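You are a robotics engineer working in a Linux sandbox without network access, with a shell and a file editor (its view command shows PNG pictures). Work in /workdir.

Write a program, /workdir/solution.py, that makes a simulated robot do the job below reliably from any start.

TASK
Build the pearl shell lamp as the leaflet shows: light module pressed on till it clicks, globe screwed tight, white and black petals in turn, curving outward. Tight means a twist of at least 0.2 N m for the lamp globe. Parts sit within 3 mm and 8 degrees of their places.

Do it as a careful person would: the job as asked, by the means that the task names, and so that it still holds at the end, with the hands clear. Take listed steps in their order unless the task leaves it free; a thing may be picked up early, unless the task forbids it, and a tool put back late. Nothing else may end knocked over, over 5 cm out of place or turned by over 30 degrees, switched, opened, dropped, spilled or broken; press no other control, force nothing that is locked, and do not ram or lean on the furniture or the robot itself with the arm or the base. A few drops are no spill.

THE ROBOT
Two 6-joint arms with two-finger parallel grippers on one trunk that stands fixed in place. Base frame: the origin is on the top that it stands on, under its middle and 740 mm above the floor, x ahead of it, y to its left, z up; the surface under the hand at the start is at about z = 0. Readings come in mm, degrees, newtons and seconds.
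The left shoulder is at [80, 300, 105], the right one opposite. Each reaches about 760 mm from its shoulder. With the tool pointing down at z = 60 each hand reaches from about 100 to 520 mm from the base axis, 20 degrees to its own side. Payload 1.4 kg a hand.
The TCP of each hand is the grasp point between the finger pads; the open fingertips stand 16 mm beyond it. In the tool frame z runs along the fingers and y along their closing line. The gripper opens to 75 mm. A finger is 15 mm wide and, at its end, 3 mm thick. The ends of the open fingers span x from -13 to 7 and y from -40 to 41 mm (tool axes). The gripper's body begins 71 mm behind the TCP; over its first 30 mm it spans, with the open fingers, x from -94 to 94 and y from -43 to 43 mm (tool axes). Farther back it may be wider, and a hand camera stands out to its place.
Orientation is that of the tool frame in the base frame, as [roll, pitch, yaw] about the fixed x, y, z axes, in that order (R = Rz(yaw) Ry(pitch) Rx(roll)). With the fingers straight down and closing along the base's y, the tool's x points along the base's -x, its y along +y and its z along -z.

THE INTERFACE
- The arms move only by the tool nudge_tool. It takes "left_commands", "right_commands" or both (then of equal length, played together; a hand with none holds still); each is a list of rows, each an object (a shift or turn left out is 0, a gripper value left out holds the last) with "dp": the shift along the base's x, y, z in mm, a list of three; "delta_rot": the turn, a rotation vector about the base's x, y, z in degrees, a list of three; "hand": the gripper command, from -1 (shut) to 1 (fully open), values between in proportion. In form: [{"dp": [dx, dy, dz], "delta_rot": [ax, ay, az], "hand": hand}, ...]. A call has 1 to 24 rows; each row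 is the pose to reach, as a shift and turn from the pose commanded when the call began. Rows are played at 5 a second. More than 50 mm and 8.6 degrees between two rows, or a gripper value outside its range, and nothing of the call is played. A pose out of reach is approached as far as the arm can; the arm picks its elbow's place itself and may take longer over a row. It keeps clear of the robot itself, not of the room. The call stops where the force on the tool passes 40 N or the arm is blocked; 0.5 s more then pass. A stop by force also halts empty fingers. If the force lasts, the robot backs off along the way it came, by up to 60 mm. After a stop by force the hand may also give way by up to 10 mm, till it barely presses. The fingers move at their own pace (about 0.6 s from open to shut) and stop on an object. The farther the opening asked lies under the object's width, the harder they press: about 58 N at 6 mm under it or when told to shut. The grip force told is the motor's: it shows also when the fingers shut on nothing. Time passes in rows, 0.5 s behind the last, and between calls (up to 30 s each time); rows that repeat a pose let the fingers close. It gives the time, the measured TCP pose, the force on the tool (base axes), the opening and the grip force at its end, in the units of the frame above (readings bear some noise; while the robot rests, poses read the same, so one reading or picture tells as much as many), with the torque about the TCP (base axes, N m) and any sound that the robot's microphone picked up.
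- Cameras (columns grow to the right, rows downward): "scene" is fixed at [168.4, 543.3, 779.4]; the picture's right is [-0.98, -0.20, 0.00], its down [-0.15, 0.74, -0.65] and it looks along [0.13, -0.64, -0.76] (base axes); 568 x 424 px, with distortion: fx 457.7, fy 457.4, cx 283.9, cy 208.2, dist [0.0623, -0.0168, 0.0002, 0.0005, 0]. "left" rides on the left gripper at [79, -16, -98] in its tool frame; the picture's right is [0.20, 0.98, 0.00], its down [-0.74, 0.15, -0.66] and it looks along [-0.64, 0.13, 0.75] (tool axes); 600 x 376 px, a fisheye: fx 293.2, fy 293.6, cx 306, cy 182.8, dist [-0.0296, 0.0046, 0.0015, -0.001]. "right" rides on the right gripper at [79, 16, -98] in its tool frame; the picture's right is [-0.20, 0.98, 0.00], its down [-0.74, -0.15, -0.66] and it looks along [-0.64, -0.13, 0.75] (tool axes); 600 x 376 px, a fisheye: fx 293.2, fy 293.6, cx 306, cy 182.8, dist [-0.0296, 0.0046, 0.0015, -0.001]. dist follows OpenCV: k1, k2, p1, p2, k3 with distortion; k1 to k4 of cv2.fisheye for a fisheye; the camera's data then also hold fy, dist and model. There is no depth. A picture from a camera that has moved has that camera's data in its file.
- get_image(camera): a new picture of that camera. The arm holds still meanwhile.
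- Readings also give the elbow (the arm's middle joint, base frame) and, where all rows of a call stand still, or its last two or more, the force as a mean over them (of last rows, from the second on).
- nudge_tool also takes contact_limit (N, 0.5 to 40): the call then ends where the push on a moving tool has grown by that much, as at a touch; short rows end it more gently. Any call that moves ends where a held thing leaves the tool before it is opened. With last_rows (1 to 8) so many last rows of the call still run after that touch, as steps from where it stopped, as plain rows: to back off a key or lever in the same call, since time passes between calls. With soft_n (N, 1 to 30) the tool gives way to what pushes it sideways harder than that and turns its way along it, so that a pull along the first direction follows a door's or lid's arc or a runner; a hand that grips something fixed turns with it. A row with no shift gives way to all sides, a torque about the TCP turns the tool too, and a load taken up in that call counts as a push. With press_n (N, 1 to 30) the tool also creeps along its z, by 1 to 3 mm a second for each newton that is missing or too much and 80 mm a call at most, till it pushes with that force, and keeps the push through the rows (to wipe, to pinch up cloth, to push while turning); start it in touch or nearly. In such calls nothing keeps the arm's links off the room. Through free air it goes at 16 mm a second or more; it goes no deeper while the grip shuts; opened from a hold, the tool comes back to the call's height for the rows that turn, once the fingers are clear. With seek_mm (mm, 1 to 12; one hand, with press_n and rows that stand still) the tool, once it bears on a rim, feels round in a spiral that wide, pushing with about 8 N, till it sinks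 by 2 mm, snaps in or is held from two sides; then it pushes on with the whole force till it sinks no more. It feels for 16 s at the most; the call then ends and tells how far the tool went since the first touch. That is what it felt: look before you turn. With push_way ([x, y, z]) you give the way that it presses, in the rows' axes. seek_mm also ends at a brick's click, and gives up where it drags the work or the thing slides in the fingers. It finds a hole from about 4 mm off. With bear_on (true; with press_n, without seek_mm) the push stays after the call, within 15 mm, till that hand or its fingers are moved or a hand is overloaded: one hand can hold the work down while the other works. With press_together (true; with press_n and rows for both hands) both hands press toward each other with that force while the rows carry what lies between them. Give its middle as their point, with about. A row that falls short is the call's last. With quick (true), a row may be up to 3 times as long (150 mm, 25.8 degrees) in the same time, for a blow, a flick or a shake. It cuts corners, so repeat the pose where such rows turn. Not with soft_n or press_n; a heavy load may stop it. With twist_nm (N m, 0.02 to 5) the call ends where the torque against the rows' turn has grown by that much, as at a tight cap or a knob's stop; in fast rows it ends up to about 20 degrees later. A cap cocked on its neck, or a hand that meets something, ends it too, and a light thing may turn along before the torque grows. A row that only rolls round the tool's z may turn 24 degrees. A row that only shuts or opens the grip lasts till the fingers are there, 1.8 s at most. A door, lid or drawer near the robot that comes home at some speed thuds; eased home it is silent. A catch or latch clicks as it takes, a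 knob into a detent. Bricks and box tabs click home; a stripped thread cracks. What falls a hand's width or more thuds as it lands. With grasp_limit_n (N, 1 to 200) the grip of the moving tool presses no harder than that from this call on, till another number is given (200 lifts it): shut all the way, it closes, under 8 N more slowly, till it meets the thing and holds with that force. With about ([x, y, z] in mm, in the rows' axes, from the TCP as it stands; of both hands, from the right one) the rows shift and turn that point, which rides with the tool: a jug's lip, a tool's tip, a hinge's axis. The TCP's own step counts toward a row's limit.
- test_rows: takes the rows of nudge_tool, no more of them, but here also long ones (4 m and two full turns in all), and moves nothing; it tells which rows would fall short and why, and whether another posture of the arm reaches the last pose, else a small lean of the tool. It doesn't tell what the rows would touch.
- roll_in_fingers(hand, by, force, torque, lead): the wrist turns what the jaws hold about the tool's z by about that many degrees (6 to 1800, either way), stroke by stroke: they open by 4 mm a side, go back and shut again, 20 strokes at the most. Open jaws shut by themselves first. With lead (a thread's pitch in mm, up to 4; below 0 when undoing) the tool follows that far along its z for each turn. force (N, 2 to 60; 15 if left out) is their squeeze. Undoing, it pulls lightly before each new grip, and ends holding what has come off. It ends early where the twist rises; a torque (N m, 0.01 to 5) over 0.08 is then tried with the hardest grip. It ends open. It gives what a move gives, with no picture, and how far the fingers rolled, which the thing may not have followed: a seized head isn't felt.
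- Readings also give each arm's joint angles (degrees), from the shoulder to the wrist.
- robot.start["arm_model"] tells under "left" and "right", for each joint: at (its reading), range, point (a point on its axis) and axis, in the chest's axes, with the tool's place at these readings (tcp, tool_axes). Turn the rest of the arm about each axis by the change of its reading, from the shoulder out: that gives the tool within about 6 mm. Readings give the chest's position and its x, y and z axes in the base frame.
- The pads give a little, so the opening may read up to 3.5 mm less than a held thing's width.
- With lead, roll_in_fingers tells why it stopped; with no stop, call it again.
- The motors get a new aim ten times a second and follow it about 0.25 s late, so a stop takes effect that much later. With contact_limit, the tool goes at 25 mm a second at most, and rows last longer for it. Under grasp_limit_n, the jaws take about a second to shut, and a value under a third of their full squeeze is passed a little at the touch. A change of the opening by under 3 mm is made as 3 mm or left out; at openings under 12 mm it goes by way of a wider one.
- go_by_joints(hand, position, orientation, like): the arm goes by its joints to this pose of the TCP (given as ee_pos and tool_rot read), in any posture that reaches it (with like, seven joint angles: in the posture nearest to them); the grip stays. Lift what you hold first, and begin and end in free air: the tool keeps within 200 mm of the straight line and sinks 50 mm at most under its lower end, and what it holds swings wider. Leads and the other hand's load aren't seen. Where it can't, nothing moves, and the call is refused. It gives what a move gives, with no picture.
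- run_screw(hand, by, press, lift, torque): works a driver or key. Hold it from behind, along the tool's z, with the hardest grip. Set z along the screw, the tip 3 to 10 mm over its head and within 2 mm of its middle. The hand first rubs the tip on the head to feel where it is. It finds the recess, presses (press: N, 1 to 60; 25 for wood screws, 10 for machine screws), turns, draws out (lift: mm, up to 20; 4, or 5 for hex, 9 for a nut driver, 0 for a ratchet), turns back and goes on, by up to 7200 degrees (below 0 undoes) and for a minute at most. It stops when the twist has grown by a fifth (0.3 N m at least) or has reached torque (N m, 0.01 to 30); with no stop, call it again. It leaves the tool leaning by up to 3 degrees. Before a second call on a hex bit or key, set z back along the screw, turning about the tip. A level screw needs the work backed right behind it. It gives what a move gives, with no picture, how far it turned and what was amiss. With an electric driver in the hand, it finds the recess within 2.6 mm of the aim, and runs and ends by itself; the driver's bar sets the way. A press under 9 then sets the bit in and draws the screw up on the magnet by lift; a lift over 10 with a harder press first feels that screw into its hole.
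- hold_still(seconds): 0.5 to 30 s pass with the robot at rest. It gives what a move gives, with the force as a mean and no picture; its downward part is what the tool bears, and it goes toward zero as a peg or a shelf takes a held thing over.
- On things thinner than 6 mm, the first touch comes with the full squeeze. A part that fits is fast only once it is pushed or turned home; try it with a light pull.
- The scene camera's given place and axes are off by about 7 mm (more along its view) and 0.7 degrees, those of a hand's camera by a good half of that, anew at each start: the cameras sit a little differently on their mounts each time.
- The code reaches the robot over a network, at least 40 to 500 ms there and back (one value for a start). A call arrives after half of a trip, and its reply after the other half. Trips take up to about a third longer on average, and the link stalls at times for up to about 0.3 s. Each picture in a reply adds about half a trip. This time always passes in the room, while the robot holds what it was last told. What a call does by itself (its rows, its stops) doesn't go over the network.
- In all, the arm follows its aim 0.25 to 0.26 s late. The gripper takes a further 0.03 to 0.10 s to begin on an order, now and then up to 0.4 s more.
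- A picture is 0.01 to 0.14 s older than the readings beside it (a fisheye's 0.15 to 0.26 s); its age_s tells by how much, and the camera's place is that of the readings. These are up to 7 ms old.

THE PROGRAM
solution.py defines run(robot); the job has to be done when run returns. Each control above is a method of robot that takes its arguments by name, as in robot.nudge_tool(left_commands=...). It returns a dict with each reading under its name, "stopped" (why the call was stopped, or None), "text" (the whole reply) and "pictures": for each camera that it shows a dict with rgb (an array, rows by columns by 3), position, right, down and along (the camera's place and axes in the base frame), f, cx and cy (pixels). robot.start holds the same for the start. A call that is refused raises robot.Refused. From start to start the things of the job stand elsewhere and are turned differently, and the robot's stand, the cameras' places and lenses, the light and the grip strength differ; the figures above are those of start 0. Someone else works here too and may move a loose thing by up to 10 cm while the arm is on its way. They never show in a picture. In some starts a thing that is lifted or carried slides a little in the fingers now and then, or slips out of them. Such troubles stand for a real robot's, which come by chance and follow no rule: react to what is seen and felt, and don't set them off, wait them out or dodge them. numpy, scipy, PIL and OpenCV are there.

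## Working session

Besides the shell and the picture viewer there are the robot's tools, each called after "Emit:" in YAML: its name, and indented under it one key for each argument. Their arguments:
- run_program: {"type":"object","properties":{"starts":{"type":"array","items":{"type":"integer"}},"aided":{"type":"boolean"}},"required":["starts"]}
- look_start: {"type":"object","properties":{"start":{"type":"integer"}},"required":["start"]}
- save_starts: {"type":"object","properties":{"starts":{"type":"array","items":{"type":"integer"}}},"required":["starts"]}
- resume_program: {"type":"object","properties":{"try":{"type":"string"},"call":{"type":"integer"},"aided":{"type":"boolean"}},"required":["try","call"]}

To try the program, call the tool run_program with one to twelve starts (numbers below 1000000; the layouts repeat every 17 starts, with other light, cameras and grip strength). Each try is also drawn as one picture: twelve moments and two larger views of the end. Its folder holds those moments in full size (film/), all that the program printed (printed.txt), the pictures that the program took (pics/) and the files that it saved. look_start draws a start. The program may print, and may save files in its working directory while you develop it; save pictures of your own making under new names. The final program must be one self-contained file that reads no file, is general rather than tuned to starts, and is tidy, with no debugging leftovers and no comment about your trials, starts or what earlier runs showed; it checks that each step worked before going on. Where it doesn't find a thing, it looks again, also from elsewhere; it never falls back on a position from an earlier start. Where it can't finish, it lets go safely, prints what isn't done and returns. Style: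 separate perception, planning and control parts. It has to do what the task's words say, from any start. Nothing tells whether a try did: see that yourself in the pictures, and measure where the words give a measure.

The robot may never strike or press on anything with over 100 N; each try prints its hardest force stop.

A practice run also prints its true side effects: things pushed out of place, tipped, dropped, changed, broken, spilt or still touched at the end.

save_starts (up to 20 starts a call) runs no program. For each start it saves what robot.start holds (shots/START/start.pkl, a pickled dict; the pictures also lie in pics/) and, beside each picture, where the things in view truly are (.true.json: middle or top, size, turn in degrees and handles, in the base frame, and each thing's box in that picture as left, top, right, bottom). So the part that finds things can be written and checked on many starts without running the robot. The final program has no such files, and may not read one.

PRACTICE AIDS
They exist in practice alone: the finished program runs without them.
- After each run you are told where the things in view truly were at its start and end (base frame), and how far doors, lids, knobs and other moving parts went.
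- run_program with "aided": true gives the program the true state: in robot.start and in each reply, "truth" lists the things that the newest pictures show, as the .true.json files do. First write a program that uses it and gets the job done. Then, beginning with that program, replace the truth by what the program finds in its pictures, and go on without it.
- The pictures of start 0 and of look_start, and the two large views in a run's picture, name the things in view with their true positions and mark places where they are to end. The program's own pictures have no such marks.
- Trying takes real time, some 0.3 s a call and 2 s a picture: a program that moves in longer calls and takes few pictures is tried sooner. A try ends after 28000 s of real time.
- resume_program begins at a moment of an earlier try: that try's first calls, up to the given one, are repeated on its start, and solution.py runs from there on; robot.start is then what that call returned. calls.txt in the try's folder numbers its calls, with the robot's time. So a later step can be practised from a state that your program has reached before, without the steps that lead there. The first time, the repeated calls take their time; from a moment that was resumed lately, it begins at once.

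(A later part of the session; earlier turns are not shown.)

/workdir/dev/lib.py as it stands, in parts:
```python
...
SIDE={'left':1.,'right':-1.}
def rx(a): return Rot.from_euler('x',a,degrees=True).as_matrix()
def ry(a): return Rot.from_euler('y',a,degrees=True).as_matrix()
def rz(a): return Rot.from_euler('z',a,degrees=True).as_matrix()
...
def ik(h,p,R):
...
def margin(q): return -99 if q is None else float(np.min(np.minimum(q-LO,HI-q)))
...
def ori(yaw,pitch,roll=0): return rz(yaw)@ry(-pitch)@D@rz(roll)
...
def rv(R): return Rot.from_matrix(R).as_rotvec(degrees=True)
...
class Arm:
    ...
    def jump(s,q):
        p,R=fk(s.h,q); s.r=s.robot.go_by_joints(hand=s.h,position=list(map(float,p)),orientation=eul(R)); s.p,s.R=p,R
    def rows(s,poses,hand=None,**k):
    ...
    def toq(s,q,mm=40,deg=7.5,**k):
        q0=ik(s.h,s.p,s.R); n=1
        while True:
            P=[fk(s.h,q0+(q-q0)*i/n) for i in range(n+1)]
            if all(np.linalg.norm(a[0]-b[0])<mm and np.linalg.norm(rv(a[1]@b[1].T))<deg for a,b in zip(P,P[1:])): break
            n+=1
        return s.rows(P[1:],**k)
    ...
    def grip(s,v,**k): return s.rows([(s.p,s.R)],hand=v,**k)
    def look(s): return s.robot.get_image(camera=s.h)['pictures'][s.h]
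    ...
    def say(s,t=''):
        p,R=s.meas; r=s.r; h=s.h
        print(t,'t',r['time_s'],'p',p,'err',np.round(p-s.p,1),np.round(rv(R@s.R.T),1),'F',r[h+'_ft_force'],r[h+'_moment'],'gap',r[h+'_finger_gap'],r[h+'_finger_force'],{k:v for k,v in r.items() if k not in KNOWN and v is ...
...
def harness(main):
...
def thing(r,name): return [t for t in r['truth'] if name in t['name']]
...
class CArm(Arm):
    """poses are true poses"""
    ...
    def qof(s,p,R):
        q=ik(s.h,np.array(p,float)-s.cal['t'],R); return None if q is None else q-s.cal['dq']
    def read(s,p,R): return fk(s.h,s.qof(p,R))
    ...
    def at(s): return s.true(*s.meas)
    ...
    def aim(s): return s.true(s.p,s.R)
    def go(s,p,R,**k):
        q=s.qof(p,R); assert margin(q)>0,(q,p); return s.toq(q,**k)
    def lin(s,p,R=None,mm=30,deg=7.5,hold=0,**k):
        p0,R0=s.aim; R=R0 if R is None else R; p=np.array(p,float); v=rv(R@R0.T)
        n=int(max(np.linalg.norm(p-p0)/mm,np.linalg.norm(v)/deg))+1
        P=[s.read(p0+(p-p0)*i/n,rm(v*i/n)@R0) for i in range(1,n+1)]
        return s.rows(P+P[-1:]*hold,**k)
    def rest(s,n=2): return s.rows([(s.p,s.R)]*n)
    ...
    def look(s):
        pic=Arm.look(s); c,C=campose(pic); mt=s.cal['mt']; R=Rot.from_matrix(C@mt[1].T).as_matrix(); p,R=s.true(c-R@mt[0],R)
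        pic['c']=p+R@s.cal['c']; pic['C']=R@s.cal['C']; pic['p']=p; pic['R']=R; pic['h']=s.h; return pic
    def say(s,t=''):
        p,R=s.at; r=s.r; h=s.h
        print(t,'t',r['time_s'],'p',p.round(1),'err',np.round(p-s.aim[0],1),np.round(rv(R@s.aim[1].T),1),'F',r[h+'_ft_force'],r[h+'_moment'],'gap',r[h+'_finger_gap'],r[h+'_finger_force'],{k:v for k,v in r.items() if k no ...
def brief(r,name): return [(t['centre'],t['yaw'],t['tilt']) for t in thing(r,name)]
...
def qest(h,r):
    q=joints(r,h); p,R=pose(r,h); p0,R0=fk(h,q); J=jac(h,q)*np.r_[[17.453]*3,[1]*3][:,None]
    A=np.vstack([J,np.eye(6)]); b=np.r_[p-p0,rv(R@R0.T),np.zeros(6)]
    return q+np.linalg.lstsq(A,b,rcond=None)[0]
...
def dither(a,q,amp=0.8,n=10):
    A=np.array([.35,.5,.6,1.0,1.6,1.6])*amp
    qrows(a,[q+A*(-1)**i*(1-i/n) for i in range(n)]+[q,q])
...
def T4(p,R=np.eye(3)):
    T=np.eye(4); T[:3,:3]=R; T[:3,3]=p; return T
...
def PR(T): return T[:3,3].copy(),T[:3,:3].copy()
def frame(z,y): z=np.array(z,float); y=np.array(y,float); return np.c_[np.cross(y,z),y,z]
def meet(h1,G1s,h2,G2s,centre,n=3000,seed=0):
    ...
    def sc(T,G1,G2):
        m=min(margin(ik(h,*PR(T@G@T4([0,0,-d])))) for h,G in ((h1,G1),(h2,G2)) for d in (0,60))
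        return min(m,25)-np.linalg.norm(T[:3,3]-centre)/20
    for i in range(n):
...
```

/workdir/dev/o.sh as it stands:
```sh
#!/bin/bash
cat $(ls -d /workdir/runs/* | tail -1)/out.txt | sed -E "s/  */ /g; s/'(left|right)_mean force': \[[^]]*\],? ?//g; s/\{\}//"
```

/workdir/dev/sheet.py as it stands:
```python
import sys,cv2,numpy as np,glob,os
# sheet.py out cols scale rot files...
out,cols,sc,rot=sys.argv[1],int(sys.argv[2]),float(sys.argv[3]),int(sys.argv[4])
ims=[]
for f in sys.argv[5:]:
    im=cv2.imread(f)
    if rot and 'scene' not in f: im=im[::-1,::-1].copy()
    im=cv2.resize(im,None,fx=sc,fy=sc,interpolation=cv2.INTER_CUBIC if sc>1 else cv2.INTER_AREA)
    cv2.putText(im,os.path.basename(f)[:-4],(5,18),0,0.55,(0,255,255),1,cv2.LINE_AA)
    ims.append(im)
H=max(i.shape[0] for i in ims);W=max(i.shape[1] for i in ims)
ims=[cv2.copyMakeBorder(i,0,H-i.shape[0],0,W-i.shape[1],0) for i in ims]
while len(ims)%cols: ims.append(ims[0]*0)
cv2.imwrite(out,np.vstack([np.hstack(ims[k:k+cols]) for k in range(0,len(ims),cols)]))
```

Emit:
resume_program:
  try: "019_start30"
  call: 126
  aided: true

```text
start 30: the program ran to its end; ended at 300 s after 23 calls; force stops 0; side effects: lamp globe is still touched; picture: runs/020_start30/film.png
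truly, at the start (base frame, mm): lamp base middle [305.0, 54.0, 31.0], turned 174.0 degrees; lamp battery middle [284.0, 215.0, 20.0], turned 153.0 degrees; white shell petal middle [224.0, 383.0, 10.0], turned -22.0 degrees; white shell petal middle [424.0, 452.0, 10.0], turned -48.0 degrees; white shell petal middle [402.0, 309.0, 10.0], turned 171.0 degrees; black shell petal middle [461.0, -212.0, 10.0], turned 29.0 degrees; black shell petal middle [319.0, -314.0, 10.0], turned -163.0 degrees; black shell petal middle [317.0, -126.0, 10.0], turned -12.0 degrees; light module middle [199.0, -139.0, 12.0], turned 4.0 degrees; lamp globe middle [127.0, 92.0, 29.0], turned 127.0 degrees; leaflet middle [632.0, 174.0, 133.0], turned -86.0 degrees; polished half shell middle [670.0, -350.0, 6.0], turned -90.0 degrees; polished half shell middle [610.0, -500.0, 6.0], turned -20.0 degrees
truly, at the end (base frame, mm): lamp base middle [302.0, 56.0, 31.0], turned 175.0 degrees; white shell petal middle [224.0, 383.0, 10.0], turned -22.0 degrees; white shell petal middle [424.0, 452.0, 10.0], turned -48.0 degrees; white shell petal middle [402.0, 309.0, 10.0], turned 171.0 degrees; black shell petal middle [461.0, -212.0, 10.0], turned 29.0 degrees; black shell petal middle [319.0, -314.0, 10.0], turned -163.0 degrees; black shell petal middle [317.0, -126.0, 10.0], turned -12.0 degrees; lamp globe middle [302.0, 56.0, 91.0], turned 12.0 degrees; leaflet middle [632.0, 174.0, 133.0], turned -86.0 degrees; polished half shell middle [670.0, -350.0, 6.0], turned -90.0 degrees; polished half shell middle [610.0, -500.0, 6.0], turned -20.0 degrees
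```

```bash
cd /workdir; dev/o.sh | cut -c1-560; r=$(ls -d runs/* | tail -1); python3 dev/sheet.py view/a.png 3 0.8 1 $(ls $r/pics/*.png | tail -5) 
```

```text
above t 221.5 p [305.2 52.8 144.1] err [ 0.4 -1.2 -0.9] [-0. -0.1 0.1] F [0.8, -0.2, 0.2] [0.01, 0.01, 0.0] gap 56.1 56.9 
 globe [([307.0, 50.0, 127.0], 146.0, 3)] [([305.0, 54.0, 31.0], 174.0, 0)]
above t 226.1 p [303. 56. 145.1] err [-0. -0.8 -1. ] [0.2 0. 0.1] F [4.2, -4.5, 1.5] [-0.01, 0.0, -0.02] gap 56.1 57.0 
 globe [([304.0, 53.0, 127.0], 146.0, 2)] [([305.0, 54.0, 31.0], 174.0, 0)]
0 t 228.4 p [302.7 56.9 140.1] err [-0.4 0.1 -1. ] [0.4 0.2 0.2] F [4.1, -3.8, 0.7] [0.02, 0.02, 0.03] gap 56.1 56.6 
 globe [([303.0, 54.0, 122.0], 146.0, 2)] [([305.0, 54.0, 31.0], 174.0, 0)]
1 t 230.1 p [302.4 57.3 135.5] err [-0.6 0.5 -0.7] [0.3 0.1 0.2] F [4.6, -5.0, 0.6] [0.05, 0.03, -0.01] gap 56.1 56.0 
 globe [([303.0, 54.0, 118.0], 146.0, 2)] [([305.0, 54.0, 31.0], 174.0, 0)]
2 t 231.9 p [301.5 58.4 129.2] err [-1.5 1.5 -2. ] [0.3 0.1 0.2] F [5.1, -4.3, 2.1] [0.04, 0.01, 0.0] gap 56.1 57.0 
 globe [([302.0, 55.0, 111.0], 146.0, 2)] [([305.0, 54.0, 31.0], 174.0, 0)]
3 t 233.6 p [302.5 57.4 126.2] err [-0.5 0.6 0.1] [0.2 0. 0.2] F [2.2, -2.5, 2.6] [0.01, 0.07, -0.02] gap 56.1 56.5 
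 globe [([303.0, 54.0, 109.0], 146.0, 2)] [([305.0, 54.0, 31.0], 174.0, 0)]
4 t 235.4 p [302.2 57.3 120.5] err [-0.8 0.5 -0.6] [0.3 0.1 0.2] F [4.4, -3.4, 1.3] [0.03, 0.03, 0.0] gap 55.8 56.8 
 globe [([303.0, 54.0, 103.0], 146.0, 2)] [([305.0, 54.0, 31.0], 174.0, 0)]
5 t 237.2 p [302.3 57.2 115.6] err [-0.7 0.4 -0.5] [0.3 0.1 0.2] F [2.6, -4.9, 1.8] [0.02, 0.03, -0.03] gap 55.8 56.6 
 globe [([303.0, 54.0, 98.0], 146.0, 2)] [([305.0, 54.0, 31.0], 174.0, 0)]
6 t 238.9 p [301.8 58. 111. ] err [-1.2 1.2 -0.1] [0.5 0.2 0.1] F [4.5, -4.7, 3.6] [0.09, 0.03, 0.0] gap 55.5 54.5 
 globe [([303.0, 55.0, 93.0], 148.0, 2)] [([305.0, 54.0, 31.0], 174.0, 0)]
7 t 240.7 p [301.4 58.7 109.8] err [-1.6 1.9 3.7] [ 0.2 -0.1 0.2] F [3.5, -2.9, 12.4] [0.22, 0.12, -0.03] gap 55.5 55.1 
 globe [([303.0, 55.0, 93.0], 148.0, 3)] [([305.0, 54.0, 31.0], 174.0, 0)]
seek t 258.5 p [300.1 58.2 107.6] err [-2.9 1.4 1.5] [0.8 2.2 0.3] F [-4.8, 7.1, 7.0] [-0.53, -0.03, 0.02] gap 55.5 54.8 {'the left tool went since the first touch': [-1.1, 0.9, -2.1]}
 globe [([302.0, 56.0, 92.0], 150.0, 0)] [([302.0, 56.0, 31.0], 175.0, 0)]
open t 260.5 p [308.8 50.9 104.1] err [ 8.7 -7.3 -3.5] [-1.2 -2. -0.1] F [-1.0, 1.5, 2.5] [0.0, 0.06, 0.01] gap 75.0 0.1 
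 globe [([302.0, 56.0, 92.0], 150.0, 0)] [([302.0, 56.0, 31.0], 175.0, 0)]
regrip t 265.7 p [310.7 51.5 108.9] err [10.4 -7.7 -4.1] [-1. -2.4 -0. ] F [0.4, -1.1, 1.6] [-0.03, -0.02, -0.03] gap 75.0 0.0 
roll t 299.4 p [306.3 58.6 102.6] err [ 6. -0.6 -10.4] [ 1.3 -1. -102.2] F [1.9, -3.6, 0.2] [-0.13, -0.13, 0.09] gap 56.7 15.5 {'stopped': 'the arm has no room for the strokes', 'fingers rolled': 143.0, 'strokes': 5}
 globe [([302.0, 56.0, 91.0], 14.0, 0)] [([302.0, 56.0, 31.0], 175.0, 0)]
```

View /workdir/view/a.png

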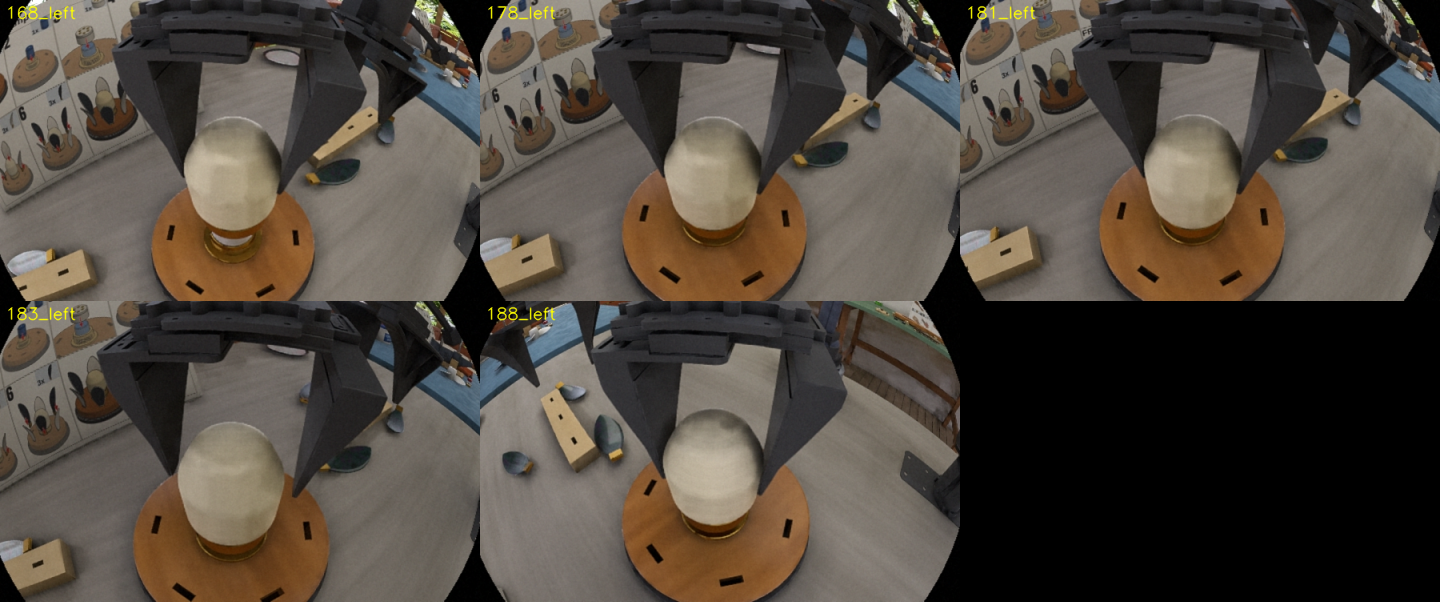

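```bash
cd /workdir; tail -8 runs/020_start30/calls.txt; cat > solution.py <<'E'
import sys; sys.path.insert(0,'/workdir/dev')
from lib import *
def main(robot):
    a=CArm(robot,'left'); B=np.array([302,56,0.]); Z=np.array([0,0,1.])
    def T(n='globe'): print('     ',n,brief(a.r,n),brief(a.r,'base'))
    a.jump(a.q); a.grip(1)
    P=B+[-1.7,3.2,106]; R=lambda t: ori(-45,0,t)
    print([margin(a.qof(P,R(t))) for t in range(-100,101,20)])
    def turn(t0,t1,z=0,**k):
        n=int(abs(t1-t0)/8)+1; return a.rows([a.read(P-z*Z,R(t)) for t in np.linspace(t0,t1,n+1)[1:]],**k)
    a.go(P,R(0)); turn(0,-75); tight=0
    for i in range(9):
        a.grip(-1,grasp_limit_n=20)
        for t in (-75,-25,25):
            turn(t,t+50,1); a.rest(); e=rv(a.at[1]@a.aim[1].T)[2]; print(i,t,'lag',e.round(1),a.r['left_moment'],a.r['left_ft_force'],a.r.get('heard'),end=''); T()
            if e>3: tight+=1
        if tight: break
        a.grip(1); turn(75,-75)
    a.grip(1); a.rest(); T(); a.look()
run=harness(main)
E
```

```text
142 258.5 s nudge_tool
143 258.9 s get_image
144 260.5 s nudge_tool
145 260.9 s get_image
146 262.3 s nudge_tool
147 265.7 s nudge_tool
148 299.4 s roll_in_fingers
149 299.8 s get_image
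```

Emit:
resume_program:
  try: "020_start30"
  call: 145
  aided: true

```text
start 30: the program ran to its end; ended at 440 s after 82 calls; force stops 0; side effects: lamp globe is still touched; picture: runs/021_start30/film.png
truly, at the start (base frame, mm): lamp base middle [305.0, 54.0, 31.0], turned 174.0 degrees; lamp battery middle [284.0, 215.0, 20.0], turned 153.0 degrees; white shell petal middle [224.0, 383.0, 10.0], turned -22.0 degrees; white shell petal middle [424.0, 452.0, 10.0], turned -48.0 degrees; white shell petal middle [402.0, 309.0, 10.0], turned 171.0 degrees; black shell petal middle [461.0, -212.0, 10.0], turned 29.0 degrees; black shell petal middle [319.0, -314.0, 10.0], turned -163.0 degrees; black shell petal middle [317.0, -126.0, 10.0], turned -12.0 degrees; light module middle [199.0, -139.0, 12.0], turned 4.0 degrees; lamp globe middle [127.0, 92.0, 29.0], turned 127.0 degrees; leaflet middle [632.0, 174.0, 133.0], turned -86.0 degrees; polished half shell middle [670.0, -350.0, 6.0], turned -90.0 degrees; polished half shell middle [610.0, -500.0, 6.0], turned -20.0 degrees
truly, at the end (base frame, mm): lamp base middle [301.0, 53.0, 31.0], turned 172.0 degrees; white shell petal middle [224.0, 383.0, 10.0], turned -22.0 degrees; white shell petal middle [424.0, 452.0, 10.0], turned -48.0 degrees; white shell petal middle [402.0, 309.0, 10.0], turned 171.0 degrees; black shell petal middle [461.0, -212.0, 10.0], turned 29.0 degrees; black shell petal middle [319.0, -314.0, 10.0], turned -163.0 degrees; black shell petal middle [317.0, -126.0, 10.0], turned -12.0 degrees; lamp globe middle [301.0, 53.0, 83.0], turned 146.0 degrees; leaflet middle [632.0, 174.0, 133.0], turned -86.0 degrees; polished half shell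 middle [670.0, -350.0, 6.0], turned -90.0 degrees; polished half shell middle [610.0, -500.0, 6.0], turned -20.0 degrees
Traceback (most recent call last):
  File "/workdir/dev/lib.py", line 134, in run
    try: main(robot)
         ~~~~^^^^^^^
  File "solution.py", line 15, in main
    turn(t,t+50,1); a.rest(); e=rv(a.at[1]@a.aim[1].T)[2]; print(i,t,'lag',e.round(1),a.r['left_moment'],a.r['left_ft_force'],a.r.get('heard'),end=''); T()
    ~~~~^^^^^^^^^^
  File "solution.py", line 10, in turn
    n=int(abs(t1-t0)/8)+1; return a.rows([a.read(P-z*Z,R(t)) for t in np.linspace(t0,t1,n+1)[1:]],**k)
                                  ~~~~~~^^^^^^^^^^^^^^^^^^^^^^^^^^^^^^^^^^^^^^^^^^^^^^^^^^^^^^^^^^^^^^
  File "/workdir/dev/lib.py", line 83, in rows
    s.r=s.robot.nudge_tool(**{s.h+'_commands':rows},**k)
        ~~~~~~~~~~~~~~~~~~^^^^^^^^^^^^^^^^^^^^^^^^^^^^^^
  File "/workdir/dev/lib.py", line 68, in g
    r=f(**k); s.log.append((n,k,r)); return r
Refused: row 1 steps farther than a row can; nothing moved
```

```bash
cd /workdir; dev/o.sh | cut -c1-560
```

```text
[16.963686976056493, 16.162985420994616, 15.245906898270334, 14.37653576292982, 13.737925611774358, 13.478598511378152, 13.662146287810629, 14.2433632769269, 15.085362245270659, 16.007099222761283, 16.837709852147285]
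0 -75 lag 0.9 [-0.09, -0.05, 0.05] [-5.1, 4.1, 0.6] None globe [([302.0, 56.0, 92.0], 102.0, 0)] [([302.0, 56.0, 31.0], 175.0, 0)]
0 -25 lag 0.9 [0.0, -0.07, 0.1] [3.8, -4.2, 2.5] None globe [([302.0, 56.0, 91.0], 52.0, 0)] [([302.0, 56.0, 31.0], 175.0, 0)]
0 25 lag 0.8 [-0.14, -0.16, 0.09] [2.5, -2.9, -0.3] None globe [([302.0, 56.0, 91.0], 2.0, 0)] [([302.0, 56.0, 31.0], 175.0, 0)]
1 -75 lag 0.8 [-0.26, -0.01, 0.06] [-4.5, 4.8, 0.5] None globe [([302.0, 56.0, 90.0], -47.0, 0)] [([302.0, 56.0, 31.0], 175.0, 0)]
1 -25 lag 0.8 [-0.02, 0.07, 0.07] [4.5, -4.5, 2.1] None globe [([302.0, 56.0, 90.0], -97.0, 0)] [([302.0, 56.0, 31.0], 175.0, 0)]
1 25 lag 1.2 [-0.12, -0.24, 0.09] [2.9, -3.2, 0.1] None globe [([302.0, 56.0, 90.0], -147.0, 0)] [([301.0, 56.0, 31.0], 175.0, 0)]
2 -75 lag 0.9 [0.01, -0.02, 0.06] [-2.7, 1.4, -0.4] None globe [([302.0, 56.0, 89.0], 165.0, 0)] [([302.0, 56.0, 31.0], 175.0, 0)]
2 -25 lag 0.8 [-0.04, 0.11, 0.11] [4.5, -4.1, 2.4] None globe [([301.0, 56.0, 89.0], 116.0, 0)] [([302.0, 56.0, 31.0], 175.0, 0)]
2 25 lag 0.8 [-0.08, 0.03, 0.11] [4.5, -2.7, 2.8] None globe [([301.0, 56.0, 88.0], 66.0, 0)] [([301.0, 56.0, 31.0], 175.0, 0)]
3 -75 lag 0.8 [0.01, 0.03, 0.14] [-1.7, 2.3, -0.2] None globe [([301.0, 56.0, 88.0], 17.0, 0)] [([301.0, 56.0, 31.0], 175.0, 0)]
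3 -25 lag 0.9 [-0.09, 0.19, 0.06] [4.8, -4.4, 0.1] None globe [([301.0, 56.0, 88.0], -32.0, 0)] [([301.0, 56.0, 31.0], 175.0, 0)]
3 25 lag 0.8 [-0.11, -0.28, 0.12] [3.0, -4.0, 0.6] None globe [([302.0, 56.0, 87.0], -82.0, 0)] [([301.0, 56.0, 31.0], 175.0, 0)]
4 -75 lag 1.0 [0.21, -0.03, 0.11] [-3.0, 2.5, 0.3] None globe [([301.0, 56.0, 87.0], -129.0, 0)] [([301.0, 56.0, 31.0], 175.0, 0)]
4 -25 lag 0.7 [-0.04, 0.05, 0.08] [4.6, -4.5, 2.8] None globe [([301.0, 56.0, 86.0], -178.0, 0)] [([301.0, 56.0, 31.0], 175.0, 0)]
4 25 lag 0.7 [-0.02, -0.18, 0.08] [2.9, -5.2, 0.1] None globe [([301.0, 56.0, 86.0], 133.0, 0)] [([301.0, 56.0, 31.0], 175.0, 0)]
5 -75 lag 1.1 [0.05, -0.05, 0.1] [-2.7, 0.9, 0.0] None globe [([301.0, 56.0, 86.0], 86.0, 0)] [([301.0, 56.0, 31.0], 175.0, 0)]
5 -25 lag 0.6 [0.01, 0.07, 0.1] [4.8, -3.7, 5.7] None globe [([301.0, 56.0, 85.0], 36.0, 0)] [([301.0, 56.0, 31.0], 175.0, 0)]
5 25 lag 1.2 [-0.16, -0.3, 0.13] [2.0, -3.8, 1.4] None globe [([301.0, 56.0, 85.0], -14.0, 0)] [([301.0, 56.0, 31.0], 175.0, 0)]
6 -75 lag 0.8 [-0.02, 0.05, 0.09] [0.3, 0.4, -0.3] None globe [([301.0, 56.0, 84.0], -63.0, 0)] [([301.0, 56.0, 31.0], 175.0, 0)]
6 -25 lag 0.8 [-0.08, -0.13, 0.1] [-4.1, 4.2, 1.4] None globe [([301.0, 56.0, 84.0], -113.0, 0)] [([301.0, 56.0, 31.0], 175.0, 0)]
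6 25 lag 0.9 [-0.26, -0.2, 0.11] [1.9, -1.3, -0.3] None globe [([301.0, 56.0, 84.0], -163.0, 0)] [([301.0, 56.0, 31.0], 175.0, 0)]
7 -75 lag 2.9 [0.07, -0.03, 0.44] [-5.0, 3.3, -0.1] None globe [([301.0, 56.0, 83.0], 150.0, 0)] [([301.0, 56.0, 31.0], 175.0, 0)]
7 -25 lag 2.2 [-0.04, 0.03, 0.4] [-1.6, 4.5, -0.2] None globe [([302.0, 56.0, 83.0], 148.0, 0)] [([302.0, 56.0, 31.0], 175.0, 0)]
7 25 lag 1.5 [0.02, -0.19, 0.2] [3.7, 7.4, 0.6] None globe [([301.0, 53.0, 83.0], 146.0, 0)] [([301.0, 53.0, 31.0], 172.0, 0)]
8 -75 lag 3.0 [-0.16, -0.05, 0.42] [-1.3, 2.2, 1.4] None globe [([301.0, 53.0, 83.0], 146.0, 0)] [([301.0, 53.0, 31.0], 172.0, 0)]
stopped: stopped in row 2 (left hand): the held thing left the tool; the commanded pose is now the measured one
8 -25 lag 0.0 [0.05, 0.0, 0.01] [2.8, -3.4, 2.0] None globe [([301.0, 53.0, 83.0], 146.0, 0)] [([301.0, 53.0, 31.0], 172.0, 0)]
Traceback (most recent call last):
 File "/workdir/dev/lib.py", line 134, in run
 try: main(robot)
 ~~~~^^^^^^^
 File "solution.py", line 15, in main
 turn(t,t+50,1); a.rest(); e=rv(a.at[1]@a.aim[1].T)[2]; print(i,t,'lag',e.round(1),a.r['left_moment'],a.r['left_ft_force'],a.r.get('heard'),end=''); T()
 ~~~~^^^^^^^^^^
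 File "solution.py", line 10, in turn
 n=int(abs(t1-t0)/8)+1; return a.rows([a.read(P-z*Z,R(t)) for t in np.linspace(t0,t1,n+1)[1:]],**k)
 ~~~~~~^^^^^^^^^^^^^^^^^^^^^^^^^^^^^^^^^^^^^^^^^^^^^^^^^^^^^^^^^^^^^^
 File "/workdir/dev/lib.py", line 83, in rows
 s.r=s.robot.nudge_tool(**{s.h+'_commands':rows},**k)
 ~~~~~~~~~~~~~~~~~~^^^^^^^^^^^^^^^^^^^^^^^^^^^^^^
 File "/workdir/dev/lib.py", line 68, in g
 r=f(**k); s.log.append((n,k,r)); return r
Refused: row 1 steps farther than a row can; nothing moved
```

```bash
cd /workdir
tail -1 runs/021_start30/calls.txt; cat >> dev/lib.py <<'E'
def petalT(t):
    R=rz(t['yaw'])@rx(t['tilt']); return T4(np.array(t['centre'])-R@[0,13.5,49],R)
def tabgrasp(flip,lean=0):
    return T4([0,0,4],frame([0,-1,0],[1,0,0]))@T4([0,0,0],rz(180*flip))@T4([0,0,0],ry((18+lean)*(1 if flip else -1)))@T4([0,0,-8.5])
def facegrasp(flip,psi,s=28.):
    c,sn=np.cos(np.radians(s)),np.sin(np.radians(s))
    return T4([0,12.8,72],frame([0,-sn,-c],[0,c,-sn]))@T4([0,0,0],ry(psi))@T4([0,0,0],rz(180*flip))@T4([0,0,-8.])
def slotT(B,az): return T4(np.array([B[0],B[1],26.])+rz(az)@[60,0,0],rz(az-90))
E
python3 - <<'E'
import sys; sys.path.insert(0,'/workdir/dev')
from lib import *
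np.set_printoptions(precision=2,suppress=True,linewidth=200)
O=petalT(dict(centre=[402,309,10],yaw=171,tilt=108))
for f in (0,1): print((O@tabgrasp(f))[:3,2:].T,ik('left',*PR(O@tabgrasp(f))))
for az in (52,112,172,-128,-68,-8):
  for h in SIDE:
    print(az,h,[(f,psi) for f in (0,1) for psi in range(-60,61,15) if min(margin(ik(h,*PR(T4([0,0,z])@slotT([301,53],az)@facegrasp(f,psi)))) for z in (0,35))>4])
E
```

```text
226 439.1 s nudge_tool
[[ -0.     0.    -1.  ]
 [394.65 262.61  19.57]] [ -1.02  19.38 106.31  54.32  90.    79.98]
[[ -0.     0.    -1.  ]
 [394.65 262.61  19.57]] [ 13.86  18.57 107.41  54.02  90.   -85.14]
52 left [(0, -60), (0, -45), (0, -30), (0, -15)]
52 right []
112 left [(0, -60), (0, -45), (0, -30), (0, -15), (0, 0), (0, 15), (0, 30), (1, -60), (1, -45), (1, -30), (1, -15)]
112 right [(0, -60), (0, -45)]
172 left [(0, 45), (0, 60), (1, -15), (1, 0), (1, 15), (1, 30), (1, 45), (1, 60)]
172 right [(0, -60), (0, -45), (0, -30), (0, -15), (0, 0)]
-128 left [(1, 15), (1, 30), (1, 45), (1, 60)]
-128 right [(0, -45), (0, -30), (0, -15), (0, 0), (0, 15), (0, 30), (0, 45), (1, -60), (1, -45), (1, -30), (1, -15), (1, 0), (1, 15), (1, 30)]
-68 left []
-68 right [(1, 0), (1, 15), (1, 30), (1, 45), (1, 60)]
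-8 left [(0, -60), (1, -60)]
-8 right [(1, 45), (1, 60)]
```

```bash
cd /workdir; cat > solution.py <<'E'
import sys; sys.path.insert(0,'/workdir/dev')
from lib import *
def main(robot):
    a=CArm(robot,'left'); b=CArm(robot,'right'); B=np.array([301,53,0.]); Z=np.array([0,0,1.])
    def near(r,p): return min(thing(r,'petal'),key=lambda t:np.linalg.norm(np.array(t['centre'])-p))
    def T(a,p): t=near(a.r,p); print('      ',t['centre'],t['yaw'],t['tilt']); return t
    def to(a,T,n=1):
        q=a.qof(*PR(T)); a.toq(q); dither(a,q)
        for i in range(n): q=q+a.qof(*PR(T))-qest(a.h,a.r); a.toq(q); dither(a,q)
    a.grip(1); a.jump(a.q); b.jump(b.q); a.go(B+170*Z,ori(-45,15))
    O=petalT(dict(centre=[402,309,10],yaw=171,tilt=108)); G1=tabgrasp(0); G2=facegrasp(0,0)
    bias=T4([0,0,0])
    a.go(*PR(T4(90*Z)@O@G1),hand=-0.1); a.rest(); a.look(); to(a,T4(25*Z)@O@G1,0); a.look()
    a.lin(a.aim[0]-24*Z,mm=6,hold=2); a.say('at'); a.look(); a.grip(-1,grasp_limit_n=30); a.say('grip'); T(a,O[:3,3]); a.look()
    s,H,_,_=meet('left',[G1],'right',[G2],np.array([330,-60,190.])); print(s,H,a.qof(*PR(H@G1)),b.qof(*PR(H@G2)))
    a.lin(a.aim[0]+100*Z); a.rest(); a.look(); a.go(*PR(T4(40*Z)@H@G1)); to(a,H@G1); a.say('H'); t=T(a,H[:3,3]); print((H@[0,13.5,49,1])); a.look()
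    H[:3,3]+=t['centre']-(H@[0,13.5,49,1])[:3]
    b.go(*PR(H@G2@T4([0,0,-70])),hand=0.2); to(b,H@G2@T4([0,0,-55])); b.say('pre'); b.look(); a.look()
    b.lin(*PR(T4(b.aim[0]-b.at[0])@H@G2),mm=10,hold=2); b.say('in'); b.look(); a.look()
    b.grip(-1,grasp_limit_n=30); b.say('grip'); T(b,H[:3,3]); b.look()
    a.grip(0); a.say('open'); T(a,H[:3,3]); a.lin(*PR(H@G1@T4([0,0,-50]))); a.rest(); a.say('back'); T(a,H[:3,3]); a.look(); b.look()
    a.go([300,220,130],ori(-90,35))
    S=slotT(B,-128)
    b.go(*PR(T4(60*Z)@S@G2)); to(b,T4(24*Z)@S@G2); b.say('above'); T(b,S[:3,3]); print(T4(24*Z)@S@[0,13.5,49,1]); b.look(); a.look()
run=harness(main)
E
```

```text
(no output)
```

Emit:
resume_program:
  try: "021_start30"
  call: 226
  aided: true

```text
start 30: the program ran to its end; ended at 441 s after 2 calls; force stops 0; side effects: none; picture: runs/022_start30/film.png
truly, at the start (base frame, mm): lamp base middle [305.0, 54.0, 31.0], turned 174.0 degrees; lamp battery middle [284.0, 215.0, 20.0], turned 153.0 degrees; white shell petal middle [224.0, 383.0, 10.0], turned -22.0 degrees; white shell petal middle [424.0, 452.0, 10.0], turned -48.0 degrees; white shell petal middle [402.0, 309.0, 10.0], turned 171.0 degrees; black shell petal middle [461.0, -212.0, 10.0], turned 29.0 degrees; black shell petal middle [319.0, -314.0, 10.0], turned -163.0 degrees; black shell petal middle [317.0, -126.0, 10.0], turned -12.0 degrees; light module middle [199.0, -139.0, 12.0], turned 4.0 degrees; lamp globe middle [127.0, 92.0, 29.0], turned 127.0 degrees; leaflet middle [632.0, 174.0, 133.0], turned -86.0 degrees; polished half shell middle [670.0, -350.0, 6.0], turned -90.0 degrees; polished half shell middle [610.0, -500.0, 6.0], turned -20.0 degrees
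truly, at the end (base frame, mm): lamp base middle [301.0, 53.0, 31.0], turned 172.0 degrees; white shell petal middle [224.0, 383.0, 10.0], turned -22.0 degrees; white shell petal middle [424.0, 452.0, 10.0], turned -48.0 degrees; white shell petal middle [402.0, 309.0, 10.0], turned 171.0 degrees; black shell petal middle [461.0, -212.0, 10.0], turned 29.0 degrees; black shell petal middle [319.0, -314.0, 10.0], turned -163.0 degrees; black shell petal middle [317.0, -126.0, 10.0], turned -12.0 degrees; lamp globe middle [301.0, 53.0, 83.0], turned 146.0 degrees; leaflet middle [632.0, 174.0, 133.0], turned -86.0 degrees; polished half shell middle [670.0, -350.0, 6.0], turned -90.0 degrees; polished half shell middle [610.0, -500.0, 6.0], turned -20.0 degrees
Traceback (most recent call last):
  File "/workdir/dev/lib.py", line 134, in run
    try: main(robot)
         ~~~~^^^^^^^
  File "solution.py", line 10, in main
    a.grip(1); a.jump(a.q); b.jump(b.q); a.go(B+170*Z,ori(-45,15))
               ~~~~~~^^^^^
  File "/workdir/dev/lib.py", line 76, in jump
    p,R=fk(s.h,q); s.r=s.robot.go_by_joints(hand=s.h,position=list(map(float,p)),orientation=eul(R)); s.p,s.R=p,R
                       ~~~~~~~~~~~~~~~~~~~~^^^^^^^^^^^^^^^^^^^^^^^^^^^^^^^^^^^^^^^^^^^^^^^^^^^^^^^^^
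  File "/workdir/dev/lib.py", line 68, in g
    r=f(**k); s.log.append((n,k,r)); return r
Refused: it found no way there; nothing moved
```

```bash
cd /workdir; dev/o.sh | cut -c1-360; r=$(ls -d runs/* | tail -1); python3 dev/sheet.py view/a.png 4 0.8 1 $(ls $r/pics/*.png | tail -15) 
```

```text
Traceback (most recent call last):
 File "/workdir/dev/lib.py", line 134, in run
 try: main(robot)
 ~~~~^^^^^^^
 File "solution.py", line 10, in main
 a.grip(1); a.jump(a.q); b.jump(b.q); a.go(B+170*Z,ori(-45,15))
 ~~~~~~^^^^^
 File "/workdir/dev/lib.py", line 76, in jump
 p,R=fk(s.h,q); s.r=s.robot.go_by_joints(hand=s.h,position=list(map(float,p)),orientation=eul(R)); s.p,s.R=p,R
 ~~~~~~~~~~~~~~~~~~~~^^^^^^^^^^^^^^^^^^^^^^^^^^^^^^^^^^^^^^^^^^^^^^^^^^^^^^^^^
 File "/workdir/dev/lib.py", line 68, in g
 r=f(**k); s.log.append((n,k,r)); return r
Refused: it found no way there; nothing movedls: cannot access 'runs/022_start30/pics/*.png': No such file or directory
Traceback (most recent call last):
  File "/workdir/dev/sheet.py", line 11, in <module>
    H=max(i.shape[0] for i in ims);W=max(i.shape[1] for i in ims)
ValueError: max() iterable argument is empty
```

View /workdir/view/a.png

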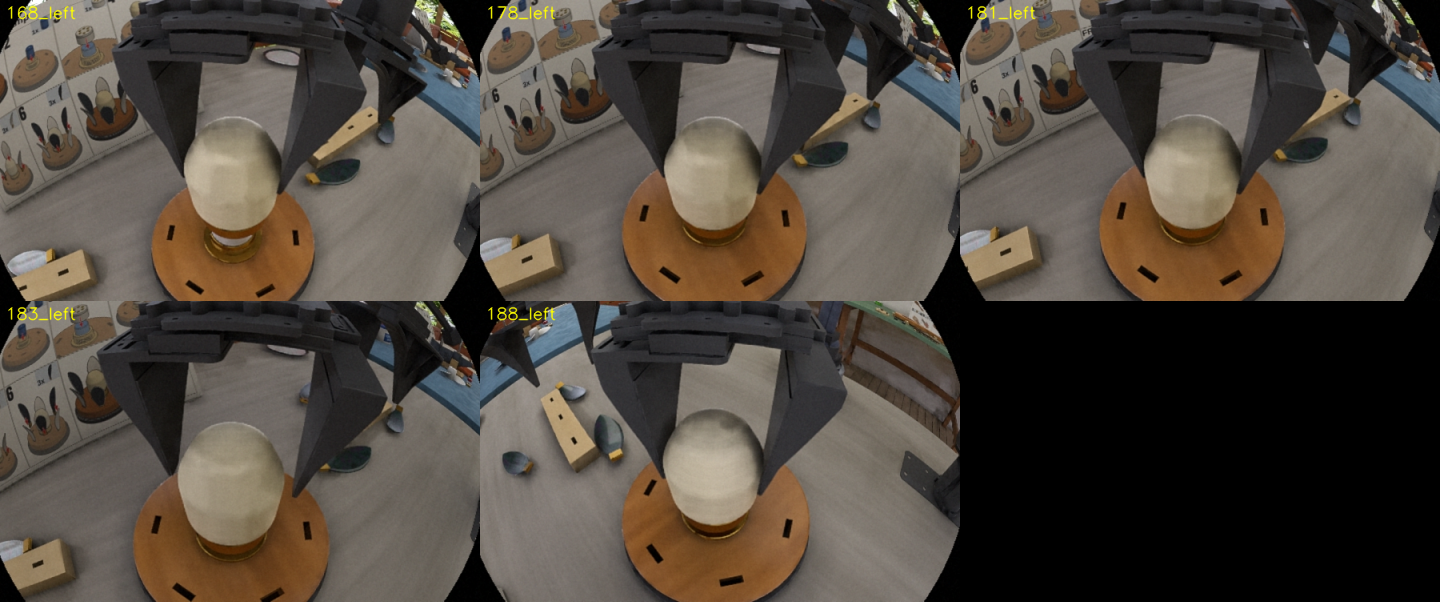

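```bash
cd /workdir; sed -i 's/a.grip(1); a.jump(a.q); b.jump(b.q);/a.grip(1); a.rest(); a.sync();/' solution.py
```

```text
(no output)
```

Emit:
resume_program:
  try: "021_start30"
  call: 226
  aided: true

```text
start 30: the program ran to its end; ended at 484 s after 23 calls; force stops 0; side effects: none; picture: runs/023_start30/film.png
truly, at the start (base frame, mm): lamp base middle [305.0, 54.0, 31.0], turned 174.0 degrees; lamp battery middle [284.0, 215.0, 20.0], turned 153.0 degrees; white shell petal middle [224.0, 383.0, 10.0], turned -22.0 degrees; white shell petal middle [424.0, 452.0, 10.0], turned -48.0 degrees; white shell petal middle [402.0, 309.0, 10.0], turned 171.0 degrees; black shell petal middle [461.0, -212.0, 10.0], turned 29.0 degrees; black shell petal middle [319.0, -314.0, 10.0], turned -163.0 degrees; black shell petal middle [317.0, -126.0, 10.0], turned -12.0 degrees; light module middle [199.0, -139.0, 12.0], turned 4.0 degrees; lamp globe middle [127.0, 92.0, 29.0], turned 127.0 degrees; leaflet middle [632.0, 174.0, 133.0], turned -86.0 degrees; polished half shell middle [670.0, -350.0, 6.0], turned -90.0 degrees; polished half shell middle [610.0, -500.0, 6.0], turned -20.0 degrees
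truly, at the end (base frame, mm): lamp base middle [301.0, 53.0, 31.0], turned 172.0 degrees; white shell petal middle [224.0, 383.0, 10.0], turned -22.0 degrees; white shell petal middle [424.0, 452.0, 10.0], turned -48.0 degrees; white shell petal middle [402.0, 309.0, 10.0], turned 171.0 degrees; black shell petal middle [461.0, -212.0, 10.0], turned 29.0 degrees; black shell petal middle [319.0, -314.0, 10.0], turned -163.0 degrees; black shell petal middle [317.0, -126.0, 10.0], turned -12.0 degrees; lamp globe middle [301.0, 53.0, 83.0], turned 146.0 degrees; leaflet middle [632.0, 174.0, 133.0], turned -86.0 degrees; polished half shell middle [670.0, -350.0, 6.0], turned -90.0 degrees; polished half shell middle [610.0, -500.0, 6.0], turned -20.0 degrees
Traceback (most recent call last):
  File "/workdir/dev/lib.py", line 134, in run
    try: main(robot)
         ~~~~^^^^^^^
  File "solution.py", line 18, in main
    b.go(*PR(H@G2@T4([0,0,-70])),hand=0.2); to(b,H@G2@T4([0,0,-55])); b.say('pre'); b.look(); a.look()
    ~~~~^^^^^^^^^^^^^^^^^^^^^^^^^^^^^^^^^^
  File "/workdir/dev/lib.py", line 155, in go
    q=s.qof(p,R); assert margin(q)>0,(q,p); return s.toq(q,**k)
                         ^^^^^^^^^^^
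AssertionError: (array([ 19.38, -82.45, 179.34,  13.33,  76.23,   6.63]), array([ 246.51, -187.26,   41.75]))
```

```bash
cd /workdir; dev/o.sh | cut -c1-360; r=$(ls -d runs/* | tail -1); rm view/a.png; python3 dev/sheet.py view/a.png 4 0.8 1 $(ls $r/pics/*.png | tail -15) 
```

```text
at t 458.0 p [391.2 263.1 30.7] err [-3.4 0.5 10.1] [-0.6 0.3 0.3] F [-1.8, 3.5, 23.1] [0.36, 0.48, -0.07] gap 33.0 0.3 
grip t 461.0 p [382.3 264. 30.2] err [-12.3 1.4 9.6] [-0.3 2.2 -0.2] F [-3.4, 7.0, 25.7] [0.3, 0.17, 0.0] gap 0.0 36.9 
 [402.0, 309.0, 10.0] 171.0 108
24.665142527962963 [[ 0.46 -0.75 -0.47 333.59]
 [ -0.07 0.5 -0.86 -61.3 ]
 [ 0.89 0.43 0.18 195.5 ]
 [ 0. 0. 0. 1. ]] [ 62.71 -8.24 126.59 -9.46 98.74 -65.69] [ 39.87 -46.66 137.13 19.12 95.34 14.1 ]
H t 483.2 p [328.8 -58.7 199.2] err [ 0.1 1.4 -2. ] [0.4 0.5 0.3] F [-0.9, 0.0, -1.3] [0.04, 0.01, 0.0] gap 0.0 37.5 
 [317.0, -126.0, 10.0] -12.0 108
[300.24 -96.81 210. 1. ]
Traceback (most recent call last):
 File "/workdir/dev/lib.py", line 134, in run
 try: main(robot)
 ~~~~^^^^^^^
 File "solution.py", line 18, in main
 b.go(*PR(H@G2@T4([0,0,-70])),hand=0.2); to(b,H@G2@T4([0,0,-55])); b.say('pre'); b.look(); a.look()
 ~~~~^^^^^^^^^^^^^^^^^^^^^^^^^^^^^^^^^^
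 File "/workdir/dev/lib.py", line 155, in go
 q=s.qof(p,R); assert margin(q)>0,(q,p); return s.toq(q,**k)
 ^^^^^^^^^^^
AssertionError: (array([ 19.38, -82.45, 179.34, 13.33, 76.23, 6.63]), array([ 246.51, -187.26, 41.75]))
```

View /workdir/view/a.png

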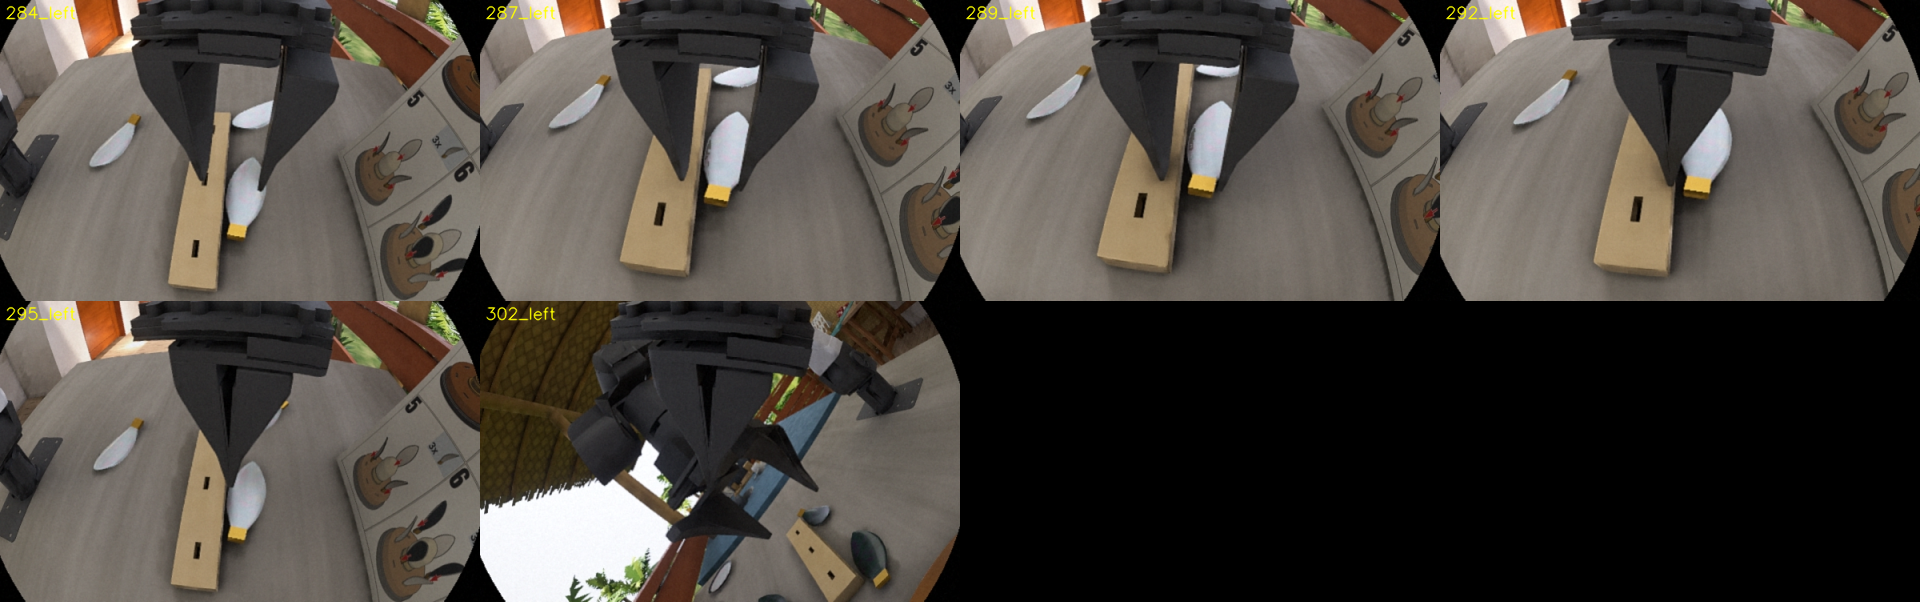

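```bash
cd /workdir; sed -i 's/centre=\[402,309,10\],yaw=171/centre=[224,383,10],yaw=-22/; s/G1=tabgrasp(0)/G1=tabgrasp(FL)/' solution.py; sed -i 's/^def main/FL=1\ndef main/' solution.py; python3 - <<'E'
import re
s=open('/workdir/dev/lib.py').read()
s=s.replace("return min(m,25)-np","return min(m,25)-100*max(0,(T@G2)[2,2]+.4)-np")
open('/workdir/dev/lib.py','w').write(s)
import sys; sys.path.insert(0,'/workdir/dev')
from lib import *
np.set_printoptions(precision=2,suppress=True,linewidth=200)
O=petalT(dict(centre=[224,383,10],yaw=-22,tilt=108))
for f in (0,1):
    print((O@tabgrasp(f))[:3,2:].T,ik('left',*PR(O@tabgrasp(f))))
    s,H,a,b=meet('left',[tabgrasp(f)],'right',[facegrasp(0,0)],np.array([330,-60,190.])); print(s,(H@a)[:3],(H@b)[:3],sep='\n')
E
```

```text
[[ -0.    -0.    -1.  ]
 [241.59 426.55  19.57]] [ -27.45  -14.27  141.63   52.64   90.   -139.45]
24.537691740943814
[[  0.51   0.62   0.6  330.07]
 [  0.68   0.13  -0.72 -51.21]
 [ -0.52   0.78  -0.35 197.26]]
[[  -0.62   -0.5     0.61  300.4 ]
 [  -0.13    0.83    0.55 -114.8 ]
 [  -0.78    0.26   -0.58  231.66]]
[[  0.    -0.    -1.  ]
 [241.59 426.55  19.57]] [-40.19   2.56 126.78  50.67  90.    27.81]
24.040509479615938
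[[ -0.74  -0.65   0.14 332.06]
 [ -0.57   0.51  -0.64 -39.86]
 [  0.34  -0.56  -0.76 192.3 ]]
[[ -0.65  -0.01   0.76 277.44]
 [  0.51   0.73   0.45 -93.93]
 [ -0.56   0.69  -0.47 206.47]]
```

Emit:
resume_program:
  try: "021_start30"
  call: 226
  aided: true

```text
start 30: the program ran to its end; ended at 528 s after 47 calls; force stops 0; side effects: none; picture: runs/024_start30/film.png
truly, at the start (base frame, mm): lamp base middle [305.0, 54.0, 31.0], turned 174.0 degrees; lamp battery middle [284.0, 215.0, 20.0], turned 153.0 degrees; white shell petal middle [224.0, 383.0, 10.0], turned -22.0 degrees; white shell petal middle [424.0, 452.0, 10.0], turned -48.0 degrees; white shell petal middle [402.0, 309.0, 10.0], turned 171.0 degrees; black shell petal middle [461.0, -212.0, 10.0], turned 29.0 degrees; black shell petal middle [319.0, -314.0, 10.0], turned -163.0 degrees; black shell petal middle [317.0, -126.0, 10.0], turned -12.0 degrees; light module middle [199.0, -139.0, 12.0], turned 4.0 degrees; lamp globe middle [127.0, 92.0, 29.0], turned 127.0 degrees; leaflet middle [632.0, 174.0, 133.0], turned -86.0 degrees; polished half shell middle [670.0, -350.0, 6.0], turned -90.0 degrees; polished half shell middle [610.0, -500.0, 6.0], turned -20.0 degrees
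truly, at the end (base frame, mm): lamp base middle [301.0, 53.0, 31.0], turned 172.0 degrees; white shell petal middle [312.0, -88.0, 6.0], turned 168.0 degrees; white shell petal middle [424.0, 452.0, 10.0], turned -48.0 degrees; white shell petal middle [402.0, 309.0, 10.0], turned 171.0 degrees; black shell petal middle [461.0, -212.0, 10.0], turned 29.0 degrees; black shell petal middle [318.0, -127.0, 10.0], turned -9.0 degrees; lamp globe middle [301.0, 53.0, 83.0], turned 146.0 degrees; leaflet middle [632.0, 174.0, 133.0], turned -86.0 degrees
```

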